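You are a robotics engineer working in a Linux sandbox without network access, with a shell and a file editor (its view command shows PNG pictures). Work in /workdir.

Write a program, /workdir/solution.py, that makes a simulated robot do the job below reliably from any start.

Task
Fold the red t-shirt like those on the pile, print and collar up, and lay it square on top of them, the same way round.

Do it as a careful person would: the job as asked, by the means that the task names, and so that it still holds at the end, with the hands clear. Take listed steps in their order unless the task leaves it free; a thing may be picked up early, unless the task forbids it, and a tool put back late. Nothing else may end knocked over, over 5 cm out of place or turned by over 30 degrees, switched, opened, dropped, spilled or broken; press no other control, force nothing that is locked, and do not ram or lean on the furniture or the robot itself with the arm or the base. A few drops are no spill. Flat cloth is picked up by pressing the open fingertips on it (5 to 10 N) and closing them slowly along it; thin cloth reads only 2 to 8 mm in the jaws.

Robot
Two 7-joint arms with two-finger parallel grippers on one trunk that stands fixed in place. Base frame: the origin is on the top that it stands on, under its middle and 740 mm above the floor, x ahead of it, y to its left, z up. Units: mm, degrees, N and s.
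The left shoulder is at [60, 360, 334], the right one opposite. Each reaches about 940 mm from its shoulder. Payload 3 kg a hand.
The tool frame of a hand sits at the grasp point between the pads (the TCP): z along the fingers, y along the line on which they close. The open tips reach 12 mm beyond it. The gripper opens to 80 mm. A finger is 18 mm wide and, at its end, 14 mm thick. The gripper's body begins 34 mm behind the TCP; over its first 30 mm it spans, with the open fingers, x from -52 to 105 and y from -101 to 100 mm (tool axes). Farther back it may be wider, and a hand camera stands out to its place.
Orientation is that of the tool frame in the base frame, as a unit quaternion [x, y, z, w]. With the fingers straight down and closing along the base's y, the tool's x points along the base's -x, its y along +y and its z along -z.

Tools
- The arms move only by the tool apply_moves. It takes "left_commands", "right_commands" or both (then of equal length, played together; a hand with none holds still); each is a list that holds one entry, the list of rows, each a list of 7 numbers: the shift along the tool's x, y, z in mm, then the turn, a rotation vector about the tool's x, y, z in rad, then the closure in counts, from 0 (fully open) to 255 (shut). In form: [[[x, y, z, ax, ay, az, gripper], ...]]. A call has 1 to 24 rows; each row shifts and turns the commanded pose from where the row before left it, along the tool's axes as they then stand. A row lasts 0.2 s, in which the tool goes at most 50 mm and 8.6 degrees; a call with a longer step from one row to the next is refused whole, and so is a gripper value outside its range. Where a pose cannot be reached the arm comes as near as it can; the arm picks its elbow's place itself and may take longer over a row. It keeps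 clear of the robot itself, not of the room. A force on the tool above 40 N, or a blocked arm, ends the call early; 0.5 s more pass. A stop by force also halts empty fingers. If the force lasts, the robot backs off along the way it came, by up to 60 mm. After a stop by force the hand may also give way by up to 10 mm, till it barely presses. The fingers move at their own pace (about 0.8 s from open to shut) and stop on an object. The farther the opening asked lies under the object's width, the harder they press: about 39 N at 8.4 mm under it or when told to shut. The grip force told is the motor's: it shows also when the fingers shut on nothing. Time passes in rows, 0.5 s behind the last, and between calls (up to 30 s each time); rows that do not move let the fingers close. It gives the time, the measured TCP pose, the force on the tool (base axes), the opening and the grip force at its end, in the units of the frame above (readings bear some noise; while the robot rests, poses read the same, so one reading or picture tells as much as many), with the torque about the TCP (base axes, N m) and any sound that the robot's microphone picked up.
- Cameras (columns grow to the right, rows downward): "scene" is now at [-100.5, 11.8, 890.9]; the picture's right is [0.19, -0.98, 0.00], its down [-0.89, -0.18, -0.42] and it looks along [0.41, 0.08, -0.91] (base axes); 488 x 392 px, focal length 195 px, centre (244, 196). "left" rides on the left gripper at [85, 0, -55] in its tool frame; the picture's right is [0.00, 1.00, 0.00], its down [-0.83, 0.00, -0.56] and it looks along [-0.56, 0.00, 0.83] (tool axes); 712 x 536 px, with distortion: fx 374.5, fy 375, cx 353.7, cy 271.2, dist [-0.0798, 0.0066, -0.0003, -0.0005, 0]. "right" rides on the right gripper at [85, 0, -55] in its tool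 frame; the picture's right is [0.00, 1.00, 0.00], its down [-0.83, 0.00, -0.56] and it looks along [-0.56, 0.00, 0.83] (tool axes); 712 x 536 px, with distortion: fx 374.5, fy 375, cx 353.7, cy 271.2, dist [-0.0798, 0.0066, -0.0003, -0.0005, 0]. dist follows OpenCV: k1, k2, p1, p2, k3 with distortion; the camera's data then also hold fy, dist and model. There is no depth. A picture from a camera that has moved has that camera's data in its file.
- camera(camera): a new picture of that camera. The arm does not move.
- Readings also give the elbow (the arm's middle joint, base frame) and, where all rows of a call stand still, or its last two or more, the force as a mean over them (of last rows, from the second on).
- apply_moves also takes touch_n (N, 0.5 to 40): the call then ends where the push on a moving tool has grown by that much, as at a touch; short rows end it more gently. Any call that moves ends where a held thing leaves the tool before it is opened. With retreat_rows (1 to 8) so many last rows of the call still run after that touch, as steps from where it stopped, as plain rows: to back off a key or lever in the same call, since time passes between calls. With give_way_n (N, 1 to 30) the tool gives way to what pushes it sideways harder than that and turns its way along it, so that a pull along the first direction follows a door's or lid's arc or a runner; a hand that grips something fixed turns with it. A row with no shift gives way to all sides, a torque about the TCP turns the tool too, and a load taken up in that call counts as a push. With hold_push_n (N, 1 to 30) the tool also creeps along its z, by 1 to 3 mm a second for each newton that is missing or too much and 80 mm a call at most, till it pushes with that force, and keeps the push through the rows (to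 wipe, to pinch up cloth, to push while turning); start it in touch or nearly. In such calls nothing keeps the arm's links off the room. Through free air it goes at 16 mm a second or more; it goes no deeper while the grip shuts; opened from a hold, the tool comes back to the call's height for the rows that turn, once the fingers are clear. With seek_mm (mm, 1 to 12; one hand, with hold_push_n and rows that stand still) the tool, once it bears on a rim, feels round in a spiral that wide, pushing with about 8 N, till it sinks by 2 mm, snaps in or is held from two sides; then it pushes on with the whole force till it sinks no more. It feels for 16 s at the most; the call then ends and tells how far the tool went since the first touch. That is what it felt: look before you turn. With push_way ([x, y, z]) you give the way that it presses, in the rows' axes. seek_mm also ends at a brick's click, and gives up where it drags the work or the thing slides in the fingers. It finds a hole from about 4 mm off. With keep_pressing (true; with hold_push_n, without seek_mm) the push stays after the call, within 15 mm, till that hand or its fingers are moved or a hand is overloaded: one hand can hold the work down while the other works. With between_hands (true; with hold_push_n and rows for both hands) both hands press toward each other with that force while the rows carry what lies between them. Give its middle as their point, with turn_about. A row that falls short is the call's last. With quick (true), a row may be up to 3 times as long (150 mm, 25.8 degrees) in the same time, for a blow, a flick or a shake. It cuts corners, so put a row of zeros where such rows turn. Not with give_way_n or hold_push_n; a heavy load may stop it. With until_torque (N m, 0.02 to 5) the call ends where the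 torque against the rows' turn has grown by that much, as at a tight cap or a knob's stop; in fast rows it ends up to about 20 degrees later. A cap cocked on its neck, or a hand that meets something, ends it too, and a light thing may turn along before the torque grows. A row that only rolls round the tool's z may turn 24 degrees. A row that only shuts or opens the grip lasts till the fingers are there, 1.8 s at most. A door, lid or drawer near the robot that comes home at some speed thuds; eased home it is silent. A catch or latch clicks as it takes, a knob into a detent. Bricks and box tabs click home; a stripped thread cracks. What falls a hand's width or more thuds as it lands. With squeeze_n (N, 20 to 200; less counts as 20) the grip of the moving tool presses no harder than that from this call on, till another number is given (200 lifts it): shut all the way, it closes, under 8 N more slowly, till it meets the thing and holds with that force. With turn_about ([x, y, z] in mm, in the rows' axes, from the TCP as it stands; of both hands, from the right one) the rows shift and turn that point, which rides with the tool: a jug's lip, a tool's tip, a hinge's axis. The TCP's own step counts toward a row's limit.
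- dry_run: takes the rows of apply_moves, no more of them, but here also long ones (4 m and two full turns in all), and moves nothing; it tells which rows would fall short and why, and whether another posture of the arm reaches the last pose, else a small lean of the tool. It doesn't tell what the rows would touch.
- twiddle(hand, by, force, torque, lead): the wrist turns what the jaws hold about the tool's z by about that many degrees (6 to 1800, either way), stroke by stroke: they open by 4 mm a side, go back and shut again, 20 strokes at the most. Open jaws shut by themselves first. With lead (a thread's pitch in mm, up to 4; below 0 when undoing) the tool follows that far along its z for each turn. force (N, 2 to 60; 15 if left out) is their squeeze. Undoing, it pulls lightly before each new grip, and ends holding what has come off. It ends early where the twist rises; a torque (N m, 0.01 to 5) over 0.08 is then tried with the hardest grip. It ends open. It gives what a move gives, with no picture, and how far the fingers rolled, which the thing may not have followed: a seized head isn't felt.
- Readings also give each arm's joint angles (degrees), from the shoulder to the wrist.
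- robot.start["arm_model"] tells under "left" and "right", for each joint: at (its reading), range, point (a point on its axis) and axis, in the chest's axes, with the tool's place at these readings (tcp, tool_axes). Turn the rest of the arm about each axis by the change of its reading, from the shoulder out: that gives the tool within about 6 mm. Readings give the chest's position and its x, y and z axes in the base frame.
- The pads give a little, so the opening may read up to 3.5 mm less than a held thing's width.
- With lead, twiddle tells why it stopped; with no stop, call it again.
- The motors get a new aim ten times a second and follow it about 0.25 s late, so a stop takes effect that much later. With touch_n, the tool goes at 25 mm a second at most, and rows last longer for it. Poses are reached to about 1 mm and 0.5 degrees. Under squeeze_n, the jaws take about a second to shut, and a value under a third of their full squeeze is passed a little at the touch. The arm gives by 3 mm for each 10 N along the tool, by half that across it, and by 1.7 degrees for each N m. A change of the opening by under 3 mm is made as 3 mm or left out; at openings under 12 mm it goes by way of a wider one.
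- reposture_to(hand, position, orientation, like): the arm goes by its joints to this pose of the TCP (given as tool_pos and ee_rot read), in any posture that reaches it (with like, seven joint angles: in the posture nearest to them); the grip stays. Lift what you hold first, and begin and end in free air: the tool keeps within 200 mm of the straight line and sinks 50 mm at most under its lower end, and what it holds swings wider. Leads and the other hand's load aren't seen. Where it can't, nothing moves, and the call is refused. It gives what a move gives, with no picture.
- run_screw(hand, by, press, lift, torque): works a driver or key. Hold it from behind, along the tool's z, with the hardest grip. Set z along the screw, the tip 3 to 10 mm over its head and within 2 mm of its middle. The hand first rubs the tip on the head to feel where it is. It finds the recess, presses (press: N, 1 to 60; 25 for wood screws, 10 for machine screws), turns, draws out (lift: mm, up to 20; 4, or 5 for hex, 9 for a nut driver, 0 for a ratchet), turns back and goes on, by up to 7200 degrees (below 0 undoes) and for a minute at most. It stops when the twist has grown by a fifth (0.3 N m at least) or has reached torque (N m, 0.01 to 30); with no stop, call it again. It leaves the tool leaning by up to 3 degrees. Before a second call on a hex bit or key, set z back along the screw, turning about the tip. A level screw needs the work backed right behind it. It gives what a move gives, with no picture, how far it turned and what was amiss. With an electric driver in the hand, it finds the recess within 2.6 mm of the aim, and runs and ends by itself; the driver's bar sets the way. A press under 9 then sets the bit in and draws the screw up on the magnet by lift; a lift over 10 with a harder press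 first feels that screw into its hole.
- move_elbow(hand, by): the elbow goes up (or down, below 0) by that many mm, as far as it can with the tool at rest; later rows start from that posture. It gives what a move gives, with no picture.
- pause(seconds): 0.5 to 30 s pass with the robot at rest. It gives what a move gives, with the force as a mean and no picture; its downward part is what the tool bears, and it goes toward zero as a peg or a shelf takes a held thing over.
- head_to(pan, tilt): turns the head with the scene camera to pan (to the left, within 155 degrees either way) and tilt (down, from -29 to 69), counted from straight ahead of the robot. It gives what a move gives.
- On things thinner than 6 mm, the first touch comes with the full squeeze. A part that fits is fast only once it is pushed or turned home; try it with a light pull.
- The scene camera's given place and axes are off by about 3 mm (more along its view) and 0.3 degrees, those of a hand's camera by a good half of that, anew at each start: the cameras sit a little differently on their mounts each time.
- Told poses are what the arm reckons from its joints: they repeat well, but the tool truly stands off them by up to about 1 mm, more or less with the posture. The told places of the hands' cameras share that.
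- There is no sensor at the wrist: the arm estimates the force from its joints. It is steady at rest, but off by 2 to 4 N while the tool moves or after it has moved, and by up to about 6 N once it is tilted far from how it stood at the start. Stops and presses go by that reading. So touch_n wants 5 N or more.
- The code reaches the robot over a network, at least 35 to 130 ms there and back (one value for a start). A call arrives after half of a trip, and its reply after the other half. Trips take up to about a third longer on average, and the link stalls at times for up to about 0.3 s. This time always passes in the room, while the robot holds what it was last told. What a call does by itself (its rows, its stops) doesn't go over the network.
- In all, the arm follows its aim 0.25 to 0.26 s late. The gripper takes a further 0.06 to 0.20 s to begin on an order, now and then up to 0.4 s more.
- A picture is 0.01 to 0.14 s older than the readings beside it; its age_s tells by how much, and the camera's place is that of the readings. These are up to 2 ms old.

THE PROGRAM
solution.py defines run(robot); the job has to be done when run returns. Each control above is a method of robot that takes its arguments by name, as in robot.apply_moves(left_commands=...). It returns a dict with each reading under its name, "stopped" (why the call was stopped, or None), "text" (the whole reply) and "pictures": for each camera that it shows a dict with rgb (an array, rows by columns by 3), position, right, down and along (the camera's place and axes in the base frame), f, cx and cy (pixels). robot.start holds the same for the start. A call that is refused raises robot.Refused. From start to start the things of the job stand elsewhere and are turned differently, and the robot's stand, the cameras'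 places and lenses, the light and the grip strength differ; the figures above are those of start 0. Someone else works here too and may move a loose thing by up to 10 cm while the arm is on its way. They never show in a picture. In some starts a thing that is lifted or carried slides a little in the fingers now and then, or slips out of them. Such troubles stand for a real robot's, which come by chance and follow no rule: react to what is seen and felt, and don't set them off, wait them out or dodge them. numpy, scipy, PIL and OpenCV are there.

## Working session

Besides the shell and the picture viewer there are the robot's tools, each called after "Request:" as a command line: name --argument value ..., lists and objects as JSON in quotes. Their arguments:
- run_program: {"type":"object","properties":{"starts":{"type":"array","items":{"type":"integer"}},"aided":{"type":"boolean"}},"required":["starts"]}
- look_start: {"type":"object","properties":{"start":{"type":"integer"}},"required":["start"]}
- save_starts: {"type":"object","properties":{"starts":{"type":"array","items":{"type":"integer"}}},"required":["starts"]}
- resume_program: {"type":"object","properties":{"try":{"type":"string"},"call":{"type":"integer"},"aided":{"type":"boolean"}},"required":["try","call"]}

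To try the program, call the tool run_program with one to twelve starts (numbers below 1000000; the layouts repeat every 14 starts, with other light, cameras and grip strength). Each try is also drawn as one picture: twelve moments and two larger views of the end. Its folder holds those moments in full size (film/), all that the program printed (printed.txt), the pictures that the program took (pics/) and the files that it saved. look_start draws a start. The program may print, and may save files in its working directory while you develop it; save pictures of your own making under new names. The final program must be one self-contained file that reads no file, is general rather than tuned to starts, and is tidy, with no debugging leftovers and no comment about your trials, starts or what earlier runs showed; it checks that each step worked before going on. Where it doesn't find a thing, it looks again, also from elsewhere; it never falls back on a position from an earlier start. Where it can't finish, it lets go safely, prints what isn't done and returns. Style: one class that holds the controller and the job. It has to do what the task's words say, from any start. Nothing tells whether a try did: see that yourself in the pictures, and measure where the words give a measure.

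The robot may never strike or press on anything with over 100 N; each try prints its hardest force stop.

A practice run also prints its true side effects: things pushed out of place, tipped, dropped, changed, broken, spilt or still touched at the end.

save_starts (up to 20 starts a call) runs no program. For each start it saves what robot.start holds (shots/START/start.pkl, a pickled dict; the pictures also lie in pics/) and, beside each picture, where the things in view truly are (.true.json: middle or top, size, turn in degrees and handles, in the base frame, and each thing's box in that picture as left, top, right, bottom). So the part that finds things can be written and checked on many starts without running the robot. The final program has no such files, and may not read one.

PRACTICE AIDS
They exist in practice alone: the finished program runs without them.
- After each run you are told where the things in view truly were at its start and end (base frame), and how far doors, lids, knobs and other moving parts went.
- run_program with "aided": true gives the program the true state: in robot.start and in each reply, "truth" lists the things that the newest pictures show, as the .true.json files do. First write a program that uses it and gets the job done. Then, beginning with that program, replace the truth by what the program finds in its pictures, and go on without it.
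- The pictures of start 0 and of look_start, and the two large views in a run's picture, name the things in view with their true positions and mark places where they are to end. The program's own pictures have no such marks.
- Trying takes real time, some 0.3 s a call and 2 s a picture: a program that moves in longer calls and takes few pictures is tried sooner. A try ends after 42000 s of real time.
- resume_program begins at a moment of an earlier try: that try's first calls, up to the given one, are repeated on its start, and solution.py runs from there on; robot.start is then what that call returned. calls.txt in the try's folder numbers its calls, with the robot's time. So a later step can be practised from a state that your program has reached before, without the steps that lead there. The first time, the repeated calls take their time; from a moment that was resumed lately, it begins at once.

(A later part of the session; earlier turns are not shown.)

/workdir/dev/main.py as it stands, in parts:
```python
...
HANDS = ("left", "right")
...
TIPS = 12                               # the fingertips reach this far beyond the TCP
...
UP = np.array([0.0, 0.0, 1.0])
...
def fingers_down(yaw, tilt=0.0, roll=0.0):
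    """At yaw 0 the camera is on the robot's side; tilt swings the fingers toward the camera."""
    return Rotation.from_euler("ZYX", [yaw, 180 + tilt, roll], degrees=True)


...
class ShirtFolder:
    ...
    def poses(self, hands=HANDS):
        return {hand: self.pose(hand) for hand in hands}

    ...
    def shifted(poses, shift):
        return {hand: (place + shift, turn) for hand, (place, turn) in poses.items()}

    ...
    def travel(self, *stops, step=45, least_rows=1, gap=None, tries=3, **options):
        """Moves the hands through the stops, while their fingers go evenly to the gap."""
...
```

View /tmp/e.png

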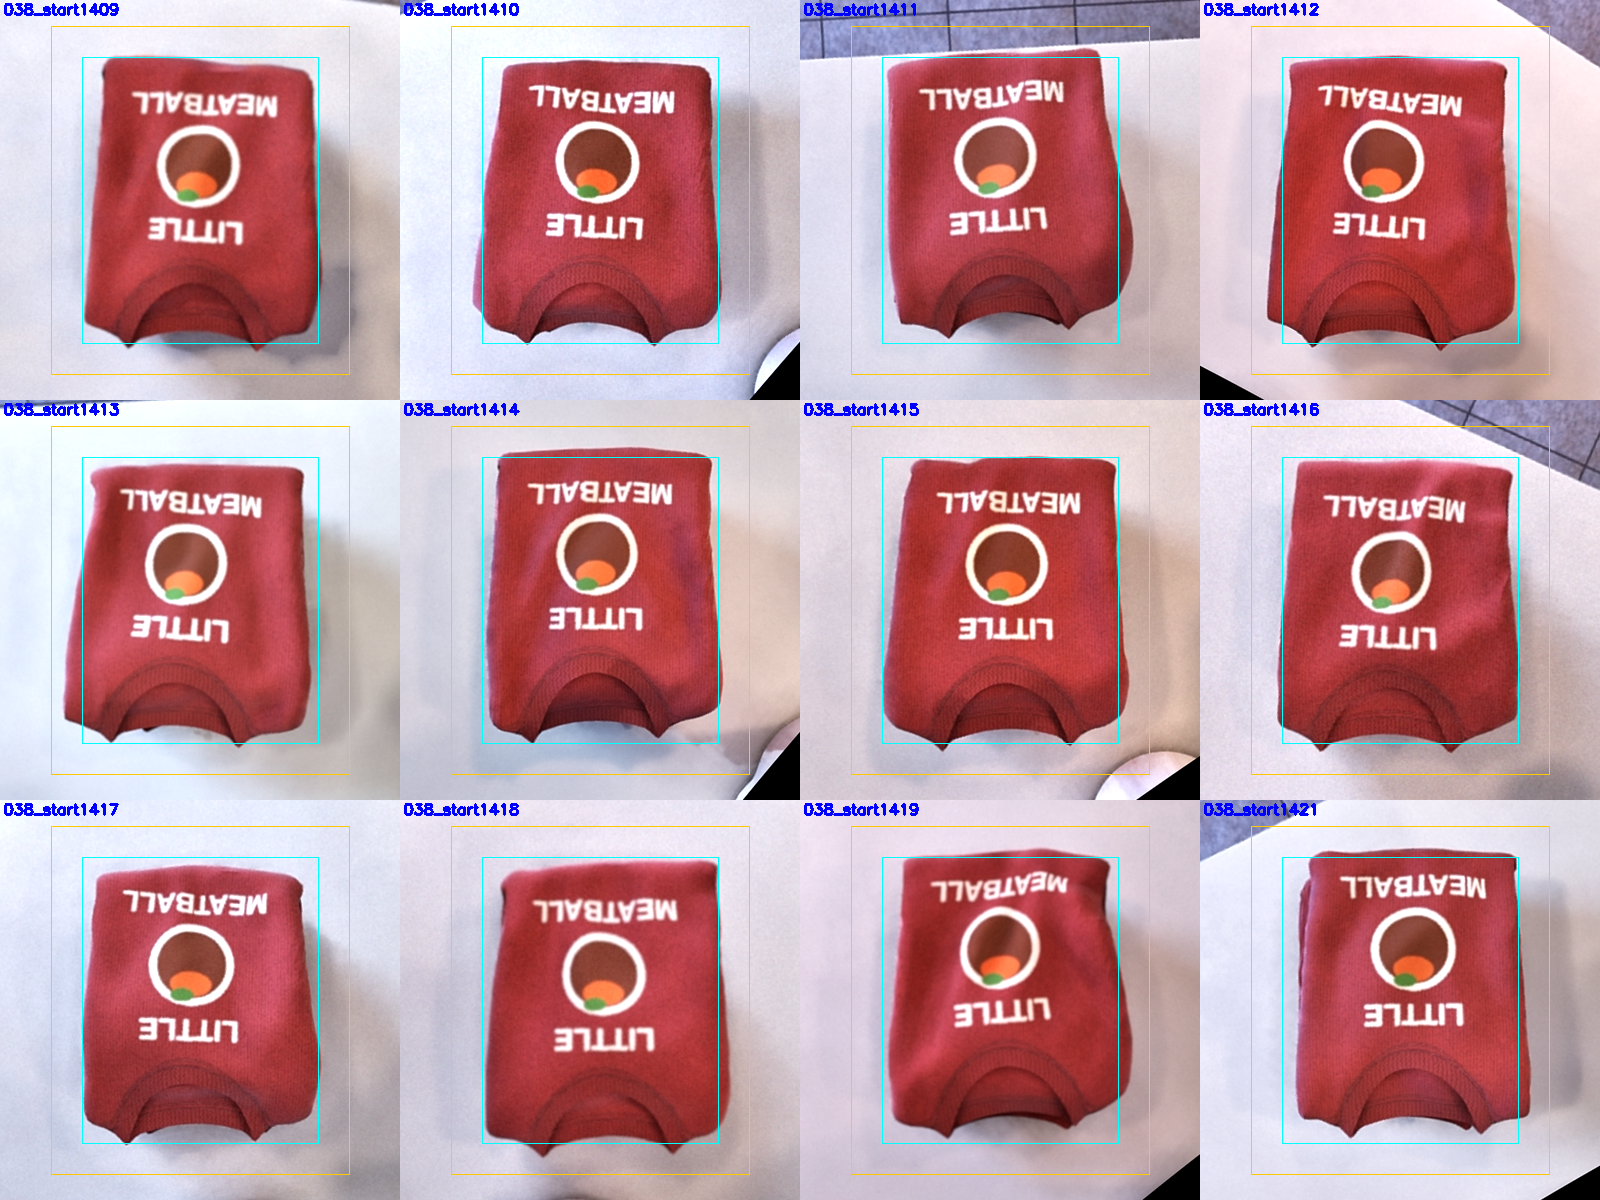

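```bash
cd /workdir; sed -n 35,75p runs/038_start1409/calls.txt | sed 's/ s apply_moves//' | tr '\n' ';'; cat > solution.py <<'E'
def run(robot):
    print(' / '.join(l for l in robot.start['text'].splitlines() if not l.startswith(('right','chest'))))
E
```

```text
35 64.4 s reposture_to;36 65.2 s reposture_to;37 65.3 s camera;38 68.1;39 68.2 s camera;40 70.5;41 71.9;42 72.9;43 73.9;44 75.0;45 77.8;46 78.6 s reposture_to;47 79.4 s reposture_to;48 79.4 s camera;49 82.3;50 82.3 s camera;51 84.6;52 85.5;53 87.1;54 90.0;55 93.1;56 94.3;57 95.6;58 98.1;59 99.5 s reposture_to;60 100.5 s reposture_to;61 100.5 s camera;62 106.2;63 106.3 s camera;64 107.9;65 108.0 s camera;66 111.9;67 114.6;68 114.6 s camera;69 116.9;70 117.8;71 119.8;72 123.2;73 123.2 s camera;74 128.8;75 134.6;
```

View /workdir/runs/038_start1409/film.png

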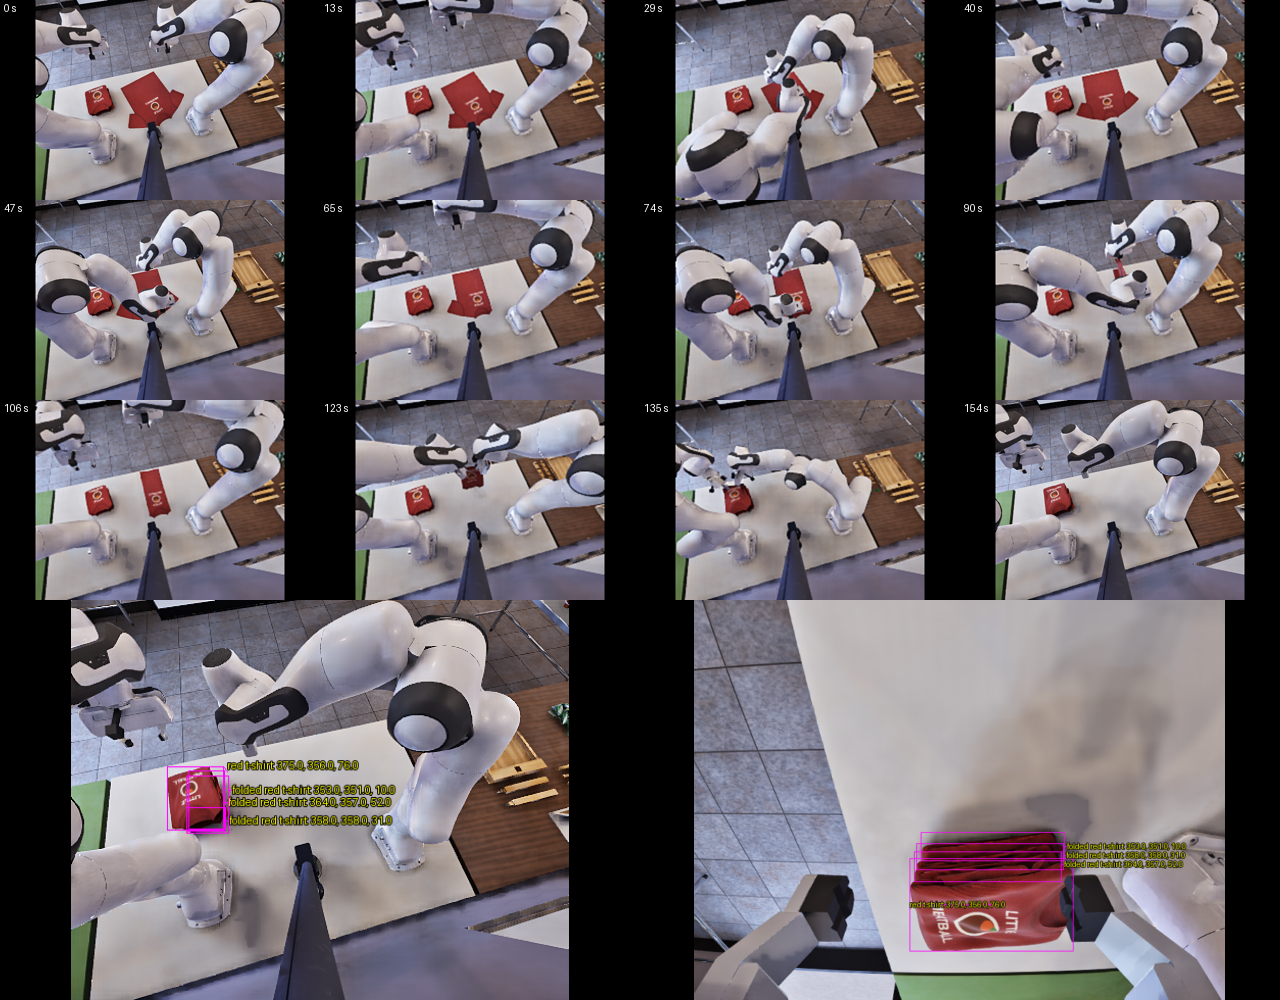

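Request:
resume_program --try "038_start1409" --call 41

```text
start 1409: the program ran to its end; ended at 72 s after 0 calls; force stops 1, the hardest at 55 N; side effects: kids tee is still touched; picture: runs/039_start1409/film.png
truly, at the start (base frame, mm): red t-shirt middle [276.0, -40.0, 2.0], its own corners (two of the hem, then the upper outer ends) [[548.0, -128.0, 2.0], [446.0, 189.0, 2.0], [92.0, 166.0, 2.0], [244.0, -315.0, 3.0]], the middle of its top edge [83.0, -102.0, 2.0], 100% lying open; folded red t-shirt middle [364.0, 357.0, 52.0], turned 99.0 degrees; folded red t-shirt middle [358.0, 358.0, 31.0], turned 100.0 degrees; folded red t-shirt middle [353.0, 351.0, 10.0], turned 97.0 degrees
truly, at the end (base frame, mm): red t-shirt middle [332.0, -63.0, 4.0], its own corners (two of the hem, then the upper outer ends) [[563.0, -120.0, 2.0], [563.0, 72.0, 2.0], [215.0, 157.0, 2.0], [219.0, -36.0, 1.0]], the middle of its top edge [131.0, -96.0, 2.0], 78% lying open; folded red t-shirt middle [353.0, 351.0, 10.0], turned 97.0 degrees; folded red t-shirt middle [364.0, 357.0, 52.0], turned 99.0 degrees; folded red t-shirt middle [358.0, 358.0, 31.0], turned 100.0 degrees
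time: 71.9 / left_tool_pos: [157.6, -10.3, 14.7] / left_ee_rot: [1.0, 0.001, -0.002, 0.002] / left_ft_force: [-1.0, 0.2, 3.4] / left_mean force: [0.18, 3.46, 8.26] / left_ft_torque: [0.0, -0.04, -0.02] / left_finger_gap: 38.7 / left_grip_force: 0.0 / left_joint angles: [60.1, 21.7, 7.8, 154.1, -32.0, 4.9, -80.7] / left_elbow: [147.0, 187.0, 597.1] / left joints allow a turn about the tool's z of: [160.0, -130.0] / head pan, tilt: [-14.9, 67.1] / stops so far: 1, the hardest at 55 N / stopped in row 2 (left hand): the force on the tool passed its limit at 55 N (the readings are from after the stop); the commanded pose is now the measured one
```

```bash
cd /workdir; python3 - <<'E'
import re,glob,collections,numpy as np
D=collections.defaultdict(list)
for f in glob.glob('runs/02[46]_*/printed.txt'):
    L=[l for l in open(f) if 'press_on' in l][-6:]
    for i,l in enumerate(L): D[i].append([int(x) for x in re.findall(r'F\[-?\d+,-?\d+,(-?\d+)\]',l)])
for i in D: a=np.array(D[i]); print(i,a.mean(0).round(1),a.min(0),a.max(0))
E
cat dev/main.py dev/hooks.py > solution.py; cat >> solution.py <<'E'
def run(robot):
    s=ShirtFolder(robot); s.gap={h:40 for h in HANDS}
    print([robot.start[k] for k in('left_tool_pos','left_ft_force','right_tool_pos','right_ft_force')])
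    for n in (5,5,6,6,7,7,8,9,10,12,15):
        try: s.travel(s.poses(), least_rows=2, hold_push_n=n)
        except RuntimeError as e: pass
        print(n,s.state['left_tool_pos'][2],s.state['right_tool_pos'][2])
E
```

```text
0 [3. 3.] [0 0] [6 6]
1 [6.9 6.7] [5 5] [12 10]
2 [4.2 3.7] [1 1] [8 6]
3 [7.  6.5] [4 6] [13  8]
4 [4.4 4.3] [2 2] [8 9]
5 [6.4 6.4] [5 5] [8 8]
```

Request:
resume_program --try "038_start1409" --call 40

```text
start 1409: the program ran to its end; ended at 82 s after 11 calls; force stops 4, the hardest at 63 N; side effects: kids tee is still touched; picture: runs/040_start1409/film.png
truly, at the start (base frame, mm): red t-shirt middle [276.0, -40.0, 2.0], its own corners (two of the hem, then the upper outer ends) [[548.0, -128.0, 2.0], [446.0, 189.0, 2.0], [92.0, 166.0, 2.0], [244.0, -315.0, 3.0]], the middle of its top edge [83.0, -102.0, 2.0], 100% lying open; folded red t-shirt middle [364.0, 357.0, 52.0], turned 99.0 degrees; folded red t-shirt middle [358.0, 358.0, 31.0], turned 100.0 degrees; folded red t-shirt middle [353.0, 351.0, 10.0], turned 97.0 degrees
truly, at the end (base frame, mm): red t-shirt middle [334.0, -63.0, 4.0], its own corners (two of the hem, then the upper outer ends) [[564.0, -120.0, 2.0], [564.0, 74.0, 2.0], [216.0, 155.0, 2.0], [220.0, -37.0, 1.0]], the middle of its top edge [133.0, -98.0, 2.0], 77% lying open; folded red t-shirt middle [353.0, 351.0, 10.0], turned 97.0 degrees; folded red t-shirt middle [364.0, 357.0, 52.0], turned 99.0 degrees; folded red t-shirt middle [358.0, 358.0, 31.0], turned 100.0 degrees
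j[60,22,8,154,-32,5,-81] ex147 | r: [540,-8,15] F[-2,0,6] g38.5 j[35,39,1,115,-1,26,-143] ex274 | 
6 14.3 14.9
[75.8 210s] run:746 n2 l: [158,-11,14] F[0,2,13] g38.7 j[60,22,8,154,-32,5,-81] ex147 | r: [540,-8,15] F[-2,0,6] g38.5 j[35,39,1,115,-1,26,-143] ex274 | 
7 14.1 14.9
[76.7 217s] run:746 n2 l: [158,-11,14] F[0,1,4] g38.7 j[60,22,8,154,-32,5,-81] ex147 | r: [540,-8,15] F[-1,1,7] g38.5 j[35,39,1,115,-2,26,-143] ex274 | 
7 14.4 14.9
[77.7 225s] run:746 n2 l: [158,-11,14] F[-2,1,5] g38.7 j[60,22,8,154,-32,5,-81] ex147 | r: [541,-8,15] F[-2,1,8] g38.5 j[35,39,1,115,-2,26,-143] ex274 | 
8 14.4 14.9
[78.6 234s] run:746 n2 l: [158,-11,15] F[-1,-1,3] g38.9 j[60,22,8,154,-32,5,-81] ex146 | r: [541,-8,15] F[-2,1,9] g38.5 j[35,39,1,115,-2,26,-143] ex274 | 
9 14.6 14.9
[79.5 242s] run:746 n2 l: [158,-11,16] F[-1,1,-1] g38.7 j[60,22,8,154,-32,5,-81] ex146 | r: [540,-8,16] F[-2,0,1] g38.5 j[35,39,1,115,-2,26,-143] ex274 | stopped in row 2 (left hand): the force on the tool passed its limit at 55 N (the readings are from after the stop); the commanded pose is now the measured one
TEXT time: 79.5 / head pan, tilt: [-14.9, 67.1] / stops so far: 2, the hardest at 57 N / stopped in row 2 (left hand): the force on the tool passed its limit at 55 N (the readings are from after the stop); the commanded pose is now the measured one
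10 15.9 15.6
[80.7 253s] run:746 n2 l: [158,-11,15] F[0,0,0] g38.7 j[60,22,8,154,-32,5,-80] ex146 | r: [541,-6,16] F[-1,-1,1] g38.5 j[35,39,2,114,-2,27,-143] ex275 | stopped in row 2 (left hand): the force on the tool passed its limit at 63 N (the readings are from after the stop); the commanded pose is now the measured one
TEXT time: 80.7 / head pan, tilt: [-14.9, 67.1] / stops so far: 3, the hardest at 63 N / stopped in row 2 (left hand): the force on the tool passed its limit at 63 N (the readings are from after the stop); the commanded pose is now the measured one
12 15.1 15.5
[81.9 265s] run:746 n2 l: [158,-12,15] F[0,0,2] g38.7 j[60,22,8,154,-32,5,-80] ex147 | r: [542,-6,16] F[0,2,-2] g38.5 j[34,39,2,114,-2,27,-143] ex276 | stopped in row 2 (left hand): the force on the tool passed its limit at 63 N (the readings are from after the stop); the commanded pose is now the measured one
TEXT time: 81.9 / head pan, tilt: [-14.9, 67.1] / stops so far: 4, the hardest at 63 N / stopped in row 2 (left hand): the force on the tool passed its limit at 63 N (the readings are from after the stop); the commanded pose is now the measured one
15 14.6 15.8
```

```bash
cd /workdir; cp dev/final_038.py solution.py; grep -v TEXT runs/040_start1409/printed.txt | head -9 | sed 's/ j\[[^]]*\]//g' | cut -c1-200; grep -h press_on runs/02[46]_*/printed.txt runs/03[67]_*/printed.txt | grep ' n2 ' | python3 -c "
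import sys,re,numpy as np,collections
D=collections.defaultdict(list)
for l in sys.stdin:
    for h,p,F,j in re.findall(r'([lr]): (\[.*?\]).*?F(\[.*?\]) g.*? j(\[.*?\])',l.replace('OFF','')):
        p,F,j=eval(p),eval(F),eval(j); g=float(re.search(r' g([\d.]+)',l).group(1))
        k='slide' if g>70 else 'mid' if g>44 else 'f1' if p[1]<-60 else 'f2'
        D[h,k].append((F[2],j[5]))
for k in sorted(D): a=np.array(D[k]); print(k,len(a),'F',a[:,0].mean().round(1),a[:,0].std().round(1),'j6',a[:,1].min(),a[:,1].max())
print(sorted([(j,F) for F,j in D['l','slide']+D['l','f1']]))
"
```

```text
[[157.5, -9.4, 14.9], [0.7, 1.9, 0.1], [539.2, -8.3, 15.4], [2.2, -1.1, 1.9]]
[71.9 178s] run:746 n2 l: [158,-10,16] F[-1,0,1] g38.7 ex146 | r: [539,-8,16] F[-1,-1,0] g38.5 ex274 | stopped in row 2 (left hand): the force on the tool passed its limit at 57 N (the readings are fr
5 16.3 15.5
[72.9 186s] run:746 n2 l: [158,-11,14] F[1,0,5] g38.7 ex147 | r: [540,-8,15] F[-2,0,6] g38.5 ex274 | 
5 14.4 14.9
[73.8 194s] run:746 n2 l: [158,-11,15] F[2,0,2] g38.7 ex147 | r: [540,-8,15] F[-2,0,6] g38.5 ex274 | 
6 14.7 14.9
[74.8 202s] run:746 n2 l: [158,-11,14] F[1,1,6] g38.7 ex147 | r: [540,-8,15] F[-2,0,6] g38.5 ex274 | 
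6 14.3 14.9
('l', 'f1') 47 F 6.7 1.3 j6 14 19
('l', 'f2') 43 F 7.1 3.1 j6 3 6
('l', 'mid') 42 F 6.3 1.0 j6 -23 -8
('l', 'slide') 46 F 7.3 3.3 j6 2 23
('r', 'f1') 47 F 6.5 1.0 j6 19 22
('r', 'f2') 43 F 6.4 0.7 j6 26 28
('r', 'mid') 42 F 6.4 0.9 j6 11 17
('r', 'slide') 46 F 6.7 0.9 j6 20 31
[(2, 5), (2, 8), (2, 8), (4, 5), (4, 7), (4, 7), (4, 10), (6, 6), (6, 6), (6, 6), (6, 7), (6, 7), (6, 7), (6, 7), (6, 8), (7, 4), (7, 4), (7, 5), (7, 6), (7, 6), (7, 6), (7, 8), (7, 12), (8, 4), (8, 6), (8, 8), (8, 26), (9, 4), (9, 6), (9, 7), (9, 7), (9, 10), (9, 10), (10, 7), (10, 8), (10, 8), (10, 8), (12, 6), (12, 6), (12, 11), (13, 7), (14, 5), (14, 5), (14, 5), (14, 5), (14, 6), (14, 6), (14, 6), (14, 6), (14, 6), (14, 6), (14, 6), (14, 7), (14, 7), (14, 7), (14, 7), (14, 7), (14, 7), (14, 7), (14, 7), (14, 7), (14, 7), (14, 12), (15, 5), (15, 5), (15, 5), (15, 5), (15, 6), (15, 6), (15, 6), (15, 6), (15, 6), (15, 6), (15, 6), (15, 6), (15, 6), (15, 6), (15, 7), (15, 7), (15, 7), (15, 7), (15, 8), (15, 8), (15, 8), (15, 8), (15, 8), (15, 10), (18, 6), (18, 7), (18, 8), (19, 7), (19, 8), (23, 8)]
```

```bash
cd /workdir; cat dev/main.py > solution.py; cat >> solution.py <<'E'
def run(robot):
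    s=ShirtFolder(robot); s.gap={h:40 for h in HANDS}
    s.travel(s.shifted(s.poses(),15*UP))
    for tilt,y in ((-10,-10),(8,-10),(0,-45),(0,-10)):
        turn=fingers_down(180,tilt); P={'left':(np.array([158,y,2+9*abs(np.sin(np.radians(tilt)))])-turn.apply(TIPS*UP),turn)}
        s.travel(*[s.shifted(P, h * UP) for h in (20, 15, 10, 5, 3, 2, 1, 0)])
        out=[]
        for n in (7,7,9,10,12,12,15):
            try: s.travel(s.poses(['left']), least_rows=2, hold_push_n=n); out.append(round(s.state['left_ft_force'][2]))
            except RuntimeError as e: out.append(str(e)[70:76])
        print(tilt,y,s.state['left_tool_pos'],np.round(s.state['left_joint angles']).tolist(),out)
        s.travel(s.shifted(P,20*UP))
E
```

```text
(no output)
```

Request:
resume_program --try "038_start1409" --call 40

```text
start 1409: the program ran to its end; ended at 113 s after 37 calls; force stops 10, the hardest at 71 N; side effects: none; picture: runs/041_start1409/film.png
truly, at the start (base frame, mm): red t-shirt middle [276.0, -40.0, 2.0], its own corners (two of the hem, then the upper outer ends) [[548.0, -128.0, 2.0], [446.0, 189.0, 2.0], [92.0, 166.0, 2.0], [244.0, -315.0, 3.0]], the middle of its top edge [83.0, -102.0, 2.0], 100% lying open; folded red t-shirt middle [364.0, 357.0, 52.0], turned 99.0 degrees; folded red t-shirt middle [358.0, 358.0, 31.0], turned 100.0 degrees; folded red t-shirt middle [353.0, 351.0, 10.0], turned 97.0 degrees
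truly, at the end (base frame, mm): red t-shirt middle [332.0, -63.0, 4.0], its own corners (two of the hem, then the upper outer ends) [[562.0, -120.0, 2.0], [562.0, 72.0, 2.0], [213.0, 154.0, 2.0], [218.0, -36.0, 1.0]], the middle of its top edge [132.0, -97.0, 2.0], 77% lying open; folded red t-shirt middle [364.0, 357.0, 52.0], turned 99.0 degrees; folded red t-shirt middle [353.0, 351.0, 10.0], turned 97.0 degrees; folded red t-shirt middle [358.0, 358.0, 31.0], turned 100.0 degrees
-10 -10 [160.3, -13.1, 16.5] [38.0, 24.0, 27.0, 153.0, -20.0, 9.0, -97.0] [9, 4, 3, 't 58 N', 't 70 N', 't 68 N', 't 65 N']
8 -10 [156.6, -11.2, 14.9] [76.0, 22.0, -7.0, 152.0, -51.0, 5.0, -59.0] [26, 12, 4, 31, 't 52 N', 20, 't 60 N']
0 -45 [158.7, -47.2, 14.7] [59.0, 24.0, 11.0, 148.0, -31.0, 10.0, -80.0] [10, 8, 28, 't 51 N', 5, 2, 't 57 N']
0 -10 [157.8, -12.1, 14.2] [58.0, 22.0, 9.0, 154.0, -34.0, 6.0, -79.0] [6, 4, 6, 2, 18, 't 57 N', 't 71 N']
```

```bash
cd /workdir; cp dev/final_038.py solution.py
```

```text
(no output)
```

```bash
cd /workdir; cmp solution.py runs/038_start1409/solution.py && echo same; python3 -c "print([n%14 for n in [70006,70008,70011,70013,70004,70001,420006,420008,420010,420012,420003,420005]])"
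```

```text
same
[6, 8, 11, 13, 4, 1, 6, 8, 10, 12, 3, 5]
```

Request:
run_program --starts '[70001,70004,70006,70008,70011,70013,420003,420005,420006,420008,420010,420012]'

```text
start 70001: the program ran to its end; ended at 143 s after 83 calls; force stops 0; side effects: none; picture: runs/042_start70001/film.png
truly, at the start (base frame, mm): red t-shirt middle [312.0, -3.0, 2.0], its own corners (two of the hem, then the upper outer ends) [[565.0, -135.0, 2.0], [518.0, 195.0, 2.0], [163.0, 231.0, 2.0], [234.0, -269.0, 3.0]], the middle of its top edge [111.0, -31.0, 2.0], 100% lying open; folded red t-shirt middle [304.0, 461.0, 52.0], turned 77.0 degrees; folded red t-shirt middle [303.0, 475.0, 31.0], turned 78.0 degrees; folded red t-shirt middle [297.0, 468.0, 10.0], turned 76.0 degrees
truly, at the end (base frame, mm): red t-shirt middle [317.0, 457.0, 76.0], its own corners (two of the hem, then the upper outer ends) [[231.0, 468.0, 71.0], [256.0, 484.0, 83.0], [262.0, 411.0, 82.0], [269.0, 467.0, 75.0]], the middle of its top edge [205.0, 480.0, 66.0], 28% lying open; folded red t-shirt middle [304.0, 461.0, 52.0], turned 77.0 degrees; folded red t-shirt middle [303.0, 475.0, 31.0], turned 78.0 degrees; folded red t-shirt middle [297.0, 468.0, 10.0], turned 76.0 degrees
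Done: the folded shirt lies 6 mm and 1 degrees off the pile, with 9 mm overhang.

start 70004: the program ran to its end; ended at 147 s after 83 calls; force stops 0; side effects: none; picture: runs/042_start70004/film.png
truly, at the start (base frame, mm): red t-shirt middle [279.0, 17.0, 2.0], its own corners (two of the hem, then the upper outer ends) [[547.0, -81.0, 2.0], [458.0, 240.0, 2.0], [101.0, 230.0, 3.0], [236.0, -256.0, 3.0]], the middle of its top edge [84.0, -37.0, 2.0], 100% lying open; folded red t-shirt middle [292.0, 472.0, 52.0], turned 122.0 degrees; folded red t-shirt middle [285.0, 472.0, 10.0], turned 120.0 degrees
truly, at the end (base frame, mm): red t-shirt middle [307.0, 473.0, 79.0], its own corners (two of the hem, then the upper outer ends) [[269.0, 377.0, 70.0], [227.0, 446.0, 75.0], [287.0, 411.0, 87.0], [275.0, 456.0, 75.0]], the middle of its top edge [205.0, 417.0, 65.0], 28% lying open; folded red t-shirt middle [292.0, 472.0, 52.0], turned 122.0 degrees; folded red t-shirt middle [287.0, 480.0, 31.0], turned 123.0 degrees; folded red t-shirt middle [285.0, 472.0, 10.0], turned 120.0 degrees
Done: the folded shirt lies 11 mm and 2 degrees off the pile, with 10 mm overhang.

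start 70006: the program ran to its end; ended at 142 s after 83 calls; force stops 0; side effects: none; picture: runs/042_start70006/film.png
truly, at the start (base frame, mm): red t-shirt middle [314.0, 23.0, 2.0], its own corners (two of the hem, then the upper outer ends) [[549.0, -139.0, 2.0], [542.0, 194.0, 2.0], [194.0, 273.0, 3.0], [205.0, -232.0, 3.0]], the middle of its top edge [111.0, 19.0, 2.0], 100% lying open; folded red t-shirt middle [371.0, 461.0, 52.0], turned 87.0 degrees; folded red t-shirt middle [367.0, 469.0, 31.0], turned 88.0 degrees; folded red t-shirt middle [362.0, 465.0, 10.0], turned 86.0 degrees
truly, at the end (base frame, mm): red t-shirt middle [377.0, 451.0, 75.0], its own corners (two of the hem, then the upper outer ends) [[279.0, 410.0, 64.0], [290.0, 475.0, 76.0], [327.0, 411.0, 79.0], [318.0, 477.0, 77.0]], the middle of its top edge [265.0, 468.0, 64.0], 28% lying open; folded red t-shirt middle [371.0, 461.0, 52.0], turned 87.0 degrees; folded red t-shirt middle [367.0, 469.0, 31.0], turned 88.0 degrees; folded red t-shirt middle [362.0, 465.0, 10.0], turned 86.0 degrees
Done: the folded shirt lies 11 mm and 2 degrees off the pile, with 22 mm overhang.

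start 70008: the program ran to its end; ended at 144 s after 84 calls; force stops 0; side effects: none; picture: runs/042_start70008/film.png
truly, at the start (base frame, mm): red t-shirt middle [289.0, -25.0, 2.0], its own corners (two of the hem, then the upper outer ends) [[523.0, -188.0, 2.0], [518.0, 145.0, 2.0], [170.0, 225.0, 3.0], [178.0, -279.0, 3.0]], the middle of its top edge [86.0, -28.0, 2.0], 100% lying open; folded red t-shirt middle [337.0, 457.0, 52.0], turned 82.0 degrees; folded red t-shirt middle [335.0, 469.0, 31.0], turned 83.0 degrees; folded red t-shirt middle [329.0, 466.0, 10.0], turned 80.0 degrees
truly, at the end (base frame, mm): red t-shirt middle [348.0, 456.0, 76.0], its own corners (two of the hem, then the upper outer ends) [[261.0, 458.0, 67.0], [269.0, 479.0, 71.0], [297.0, 408.0, 81.0], [312.0, 460.0, 71.0]], the middle of its top edge [237.0, 480.0, 64.0], 27% lying open; folded red t-shirt middle [337.0, 457.0, 52.0], turned 82.0 degrees; folded red t-shirt middle [335.0, 469.0, 31.0], turned 83.0 degrees; folded red t-shirt middle [329.0, 466.0, 10.0], turned 80.0 degrees
Done: the folded shirt lies 10 mm and 2 degrees off the pile, with 9 mm overhang.

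start 70011: the program ran to its end; ended at 143 s after 79 calls; force stops 0; side effects: none; picture: runs/042_start70011/film.png
truly, at the start (base frame, mm): red t-shirt middle [322.0, -65.0, 2.0], its own corners (two of the hem, then the upper outer ends) [[576.0, -194.0, 2.0], [525.0, 135.0, 2.0], [170.0, 167.0, 3.0], [248.0, -332.0, 3.0]], the middle of its top edge [122.0, -96.0, 2.0], 100% lying open; folded red t-shirt middle [438.0, 259.0, 52.0], turned 87.0 degrees; folded red t-shirt middle [435.0, 268.0, 31.0], turned 88.0 degrees; folded red t-shirt middle [430.0, 264.0, 10.0], turned 86.0 degrees
truly, at the end (base frame, mm): red t-shirt middle [447.0, 251.0, 75.0], its own corners (two of the hem, then the upper outer ends) [[359.0, 229.0, 75.0], [359.0, 285.0, 70.0], [394.0, 229.0, 91.0], [391.0, 258.0, 74.0]], the middle of its top edge [334.0, 267.0, 64.0], 29% lying open; folded red t-shirt middle [438.0, 259.0, 52.0], turned 87.0 degrees; folded red t-shirt middle [435.0, 268.0, 31.0], turned 88.0 degrees; folded red t-shirt middle [430.0, 264.0, 10.0], turned 86.0 degrees
Done: the folded shirt lies 10 mm and 1 degrees off the pile, with 23 mm overhang.

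start 70013: the program ran to its end; ended at 137 s after 83 calls; force stops 0; side effects: none; picture: runs/042_start70013/film.png
truly, at the start (base frame, mm): red t-shirt middle [302.0, -14.0, 2.0], its own corners (two of the hem, then the upper outer ends) [[531.0, -183.0, 2.0], [535.0, 150.0, 2.0], [190.0, 240.0, 3.0], [186.0, -264.0, 2.0]], the middle of its top edge [99.0, -11.0, 2.0], 100% lying open; folded red t-shirt middle [383.0, 417.0, 52.0], turned 87.0 degrees; folded red t-shirt middle [379.0, 426.0, 31.0], turned 88.0 degrees; folded red t-shirt middle [374.0, 422.0, 10.0], turned 85.0 degrees
truly, at the end (base frame, mm): red t-shirt middle [393.0, 413.0, 76.0], its own corners (two of the hem, then the upper outer ends) [[285.0, 365.0, 64.0], [312.0, 438.0, 79.0], [350.0, 369.0, 77.0], [347.0, 418.0, 75.0]], the middle of its top edge [284.0, 432.0, 67.0], 27% lying open; folded red t-shirt middle [383.0, 417.0, 52.0], turned 87.0 degrees; folded red t-shirt middle [379.0, 426.0, 31.0], turned 88.0 degrees; folded red t-shirt middle [374.0, 422.0, 10.0], turned 85.0 degrees
Done: the folded shirt lies 8 mm and 2 degrees off the pile, with 12 mm overhang.

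start 420003: the program ran to its end; ended at 149 s after 83 calls; force stops 0; side effects: none; picture: runs/042_start420003/film.png
truly, at the start (base frame, mm): red t-shirt middle [312.0, -2.0, 2.0], its own corners (two of the hem, then the upper outer ends) [[548.0, -162.0, 2.0], [538.0, 171.0, 2.0], [190.0, 247.0, 3.0], [205.0, -258.0, 3.0]], the middle of its top edge [109.0, -8.0, 2.0], 100% lying open; folded red t-shirt middle [315.0, 447.0, 52.0], turned 98.0 degrees; folded red t-shirt middle [309.0, 448.0, 31.0], turned 99.0 degrees; folded red t-shirt middle [304.0, 441.0, 10.0], turned 97.0 degrees
truly, at the end (base frame, mm): red t-shirt middle [325.0, 454.0, 76.0], its own corners (two of the hem, then the upper outer ends) [[233.0, 423.0, 68.0], [237.0, 457.0, 78.0], [286.0, 395.0, 81.0], [275.0, 437.0, 71.0]], the middle of its top edge [216.0, 452.0, 64.0], 27% lying open; folded red t-shirt middle [315.0, 447.0, 52.0], turned 98.0 degrees; folded red t-shirt middle [309.0, 448.0, 31.0], turned 99.0 degrees; folded red t-shirt middle [304.0, 441.0, 10.0], turned 97.0 degrees
Done: the folded shirt lies 15 mm and 4 degrees off the pile, with 14 mm overhang.

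start 420005: the program ran to its end; ended at 149 s after 83 calls; force stops 0; side effects: none; picture: runs/042_start420005/film.png
truly, at the start (base frame, mm): red t-shirt middle [286.0, 2.0, 2.0], its own corners (two of the hem, then the upper outer ends) [[533.0, -141.0, 2.0], [500.0, 191.0, 2.0], [147.0, 242.0, 3.0], [196.0, -260.0, 3.0]], the middle of its top edge [84.0, -17.0, 2.0], 100% lying open; folded red t-shirt middle [324.0, 521.0, 52.0], turned 82.0 degrees; folded red t-shirt middle [321.0, 533.0, 31.0], turned 83.0 degrees; folded red t-shirt middle [315.0, 530.0, 10.0], turned 81.0 degrees
truly, at the end (base frame, mm): red t-shirt middle [332.0, 516.0, 75.0], its own corners (two of the hem, then the upper outer ends) [[235.0, 503.0, 71.0], [251.0, 549.0, 69.0], [273.0, 483.0, 83.0], [276.0, 544.0, 81.0]], the middle of its top edge [223.0, 534.0, 64.0], 28% lying open; folded red t-shirt middle [324.0, 521.0, 52.0], turned 82.0 degrees; folded red t-shirt middle [321.0, 533.0, 31.0], turned 83.0 degrees; folded red t-shirt middle [315.0, 530.0, 10.0], turned 81.0 degrees
Done: the folded shirt lies 6 mm and 1 degrees off the pile, with 17 mm overhang.

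start 420006: the program ran to its end; ended at 145 s after 83 calls; force stops 0; side effects: none; picture: runs/042_start420006/film.png
truly, at the start (base frame, mm): red t-shirt middle [314.0, 23.0, 2.0], its own corners (two of the hem, then the upper outer ends) [[549.0, -139.0, 2.0], [542.0, 194.0, 2.0], [194.0, 273.0, 3.0], [205.0, -232.0, 3.0]], the middle of its top edge [111.0, 19.0, 2.0], 100% lying open; folded red t-shirt middle [371.0, 461.0, 52.0], turned 87.0 degrees; folded red t-shirt middle [367.0, 469.0, 31.0], turned 88.0 degrees; folded red t-shirt middle [362.0, 465.0, 10.0], turned 86.0 degrees
truly, at the end (base frame, mm): red t-shirt middle [382.0, 460.0, 75.0], its own corners (two of the hem, then the upper outer ends) [[289.0, 447.0, 72.0], [301.0, 480.0, 74.0], [344.0, 425.0, 75.0], [345.0, 488.0, 72.0]], the middle of its top edge [266.0, 474.0, 64.0], 27% lying open; folded red t-shirt middle [371.0, 461.0, 52.0], turned 87.0 degrees; folded red t-shirt middle [367.0, 469.0, 31.0], turned 88.0 degrees; folded red t-shirt middle [362.0, 465.0, 10.0], turned 86.0 degrees
Done: the folded shirt lies 9 mm and 1 degrees off the pile, with 10 mm overhang.

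start 420008: the program ran to its end; ended at 147 s after 83 calls; force stops 0; side effects: none; picture: runs/042_start420008/film.png
truly, at the start (base frame, mm): red t-shirt middle [289.0, -25.0, 2.0], its own corners (two of the hem, then the upper outer ends) [[523.0, -188.0, 2.0], [518.0, 145.0, 2.0], [170.0, 225.0, 3.0], [178.0, -279.0, 3.0]], the middle of its top edge [86.0, -28.0, 2.0], 100% lying open; folded red t-shirt middle [337.0, 457.0, 52.0], turned 82.0 degrees
truly, at the end (base frame, mm): red t-shirt middle [348.0, 451.0, 78.0], its own corners (two of the hem, then the upper outer ends) [[248.0, 429.0, 64.0], [274.0, 484.0, 72.0], [298.0, 411.0, 83.0], [304.0, 456.0, 69.0]], the middle of its top edge [236.0, 465.0, 65.0], 27% lying open; folded red t-shirt middle [337.0, 457.0, 52.0], turned 82.0 degrees; folded red t-shirt middle [335.0, 469.0, 31.0], turned 83.0 degrees; folded red t-shirt middle [329.0, 466.0, 10.0], turned 80.0 degrees
Done: the folded shirt lies 8 mm and 0 degrees off the pile, with 12 mm overhang.

start 420010: the program ran to its end; ended at 144 s after 83 calls; force stops 0; side effects: none; picture: runs/042_start420010/film.png
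truly, at the start (base frame, mm): red t-shirt middle [288.0, -27.0, 2.0], its own corners (two of the hem, then the upper outer ends) [[558.0, -118.0, 2.0], [460.0, 200.0, 2.0], [105.0, 181.0, 3.0], [253.0, -302.0, 3.0]], the middle of its top edge [94.0, -86.0, 2.0], 100% lying open; folded red t-shirt middle [327.0, 459.0, 52.0], turned 61.0 degrees; folded red t-shirt middle [329.0, 463.0, 31.0], turned 62.0 degrees; folded red t-shirt middle [322.0, 460.0, 10.0], turned 59.0 degrees
truly, at the end (base frame, mm): red t-shirt middle [333.0, 456.0, 76.0], its own corners (two of the hem, then the upper outer ends) [[247.0, 472.0, 72.0], [289.0, 535.0, 67.0], [272.0, 467.0, 76.0], [291.0, 496.0, 81.0]], the middle of its top edge [238.0, 524.0, 64.0], 30% lying open; folded red t-shirt middle [327.0, 459.0, 52.0], turned 61.0 degrees; folded red t-shirt middle [329.0, 463.0, 31.0], turned 62.0 degrees; folded red t-shirt middle [322.0, 460.0, 10.0], turned 59.0 degrees
Done: the folded shirt lies 15 mm and 2 degrees off the pile, with 15 mm overhang.

start 420012: the program ran to its end; ended at 135 s after 79 calls; force stops 0; side effects: none; picture: runs/042_start420012/film.png
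truly, at the start (base frame, mm): red t-shirt middle [280.0, -14.0, 2.0], its own corners (two of the hem, then the upper outer ends) [[549.0, -108.0, 2.0], [455.0, 212.0, 2.0], [98.0, 196.0, 2.0], [242.0, -288.0, 3.0]], the middle of its top edge [86.0, -71.0, 2.0], 100% lying open; folded red t-shirt middle [367.0, 382.0, 52.0], turned 123.0 degrees; folded red t-shirt middle [361.0, 390.0, 31.0], turned 124.0 degrees; folded red t-shirt middle [360.0, 382.0, 10.0], turned 121.0 degrees
truly, at the end (base frame, mm): red t-shirt middle [380.0, 389.0, 76.0], its own corners (two of the hem, then the upper outer ends) [[327.0, 333.0, 65.0], [311.0, 372.0, 70.0], [347.0, 322.0, 78.0], [353.0, 372.0, 70.0]], the middle of its top edge [283.0, 321.0, 64.0], 29% lying open; folded red t-shirt middle [367.0, 382.0, 52.0], turned 123.0 degrees; folded red t-shirt middle [361.0, 390.0, 31.0], turned 124.0 degrees; folded red t-shirt middle [360.0, 382.0, 10.0], turned 121.0 degrees
Done: the folded shirt lies 12 mm and 0 degrees off the pile, with 14 mm overhang.
```

```bash
cd /workdir; python3 dev/ev.py 042
```

```text
(no output)
```

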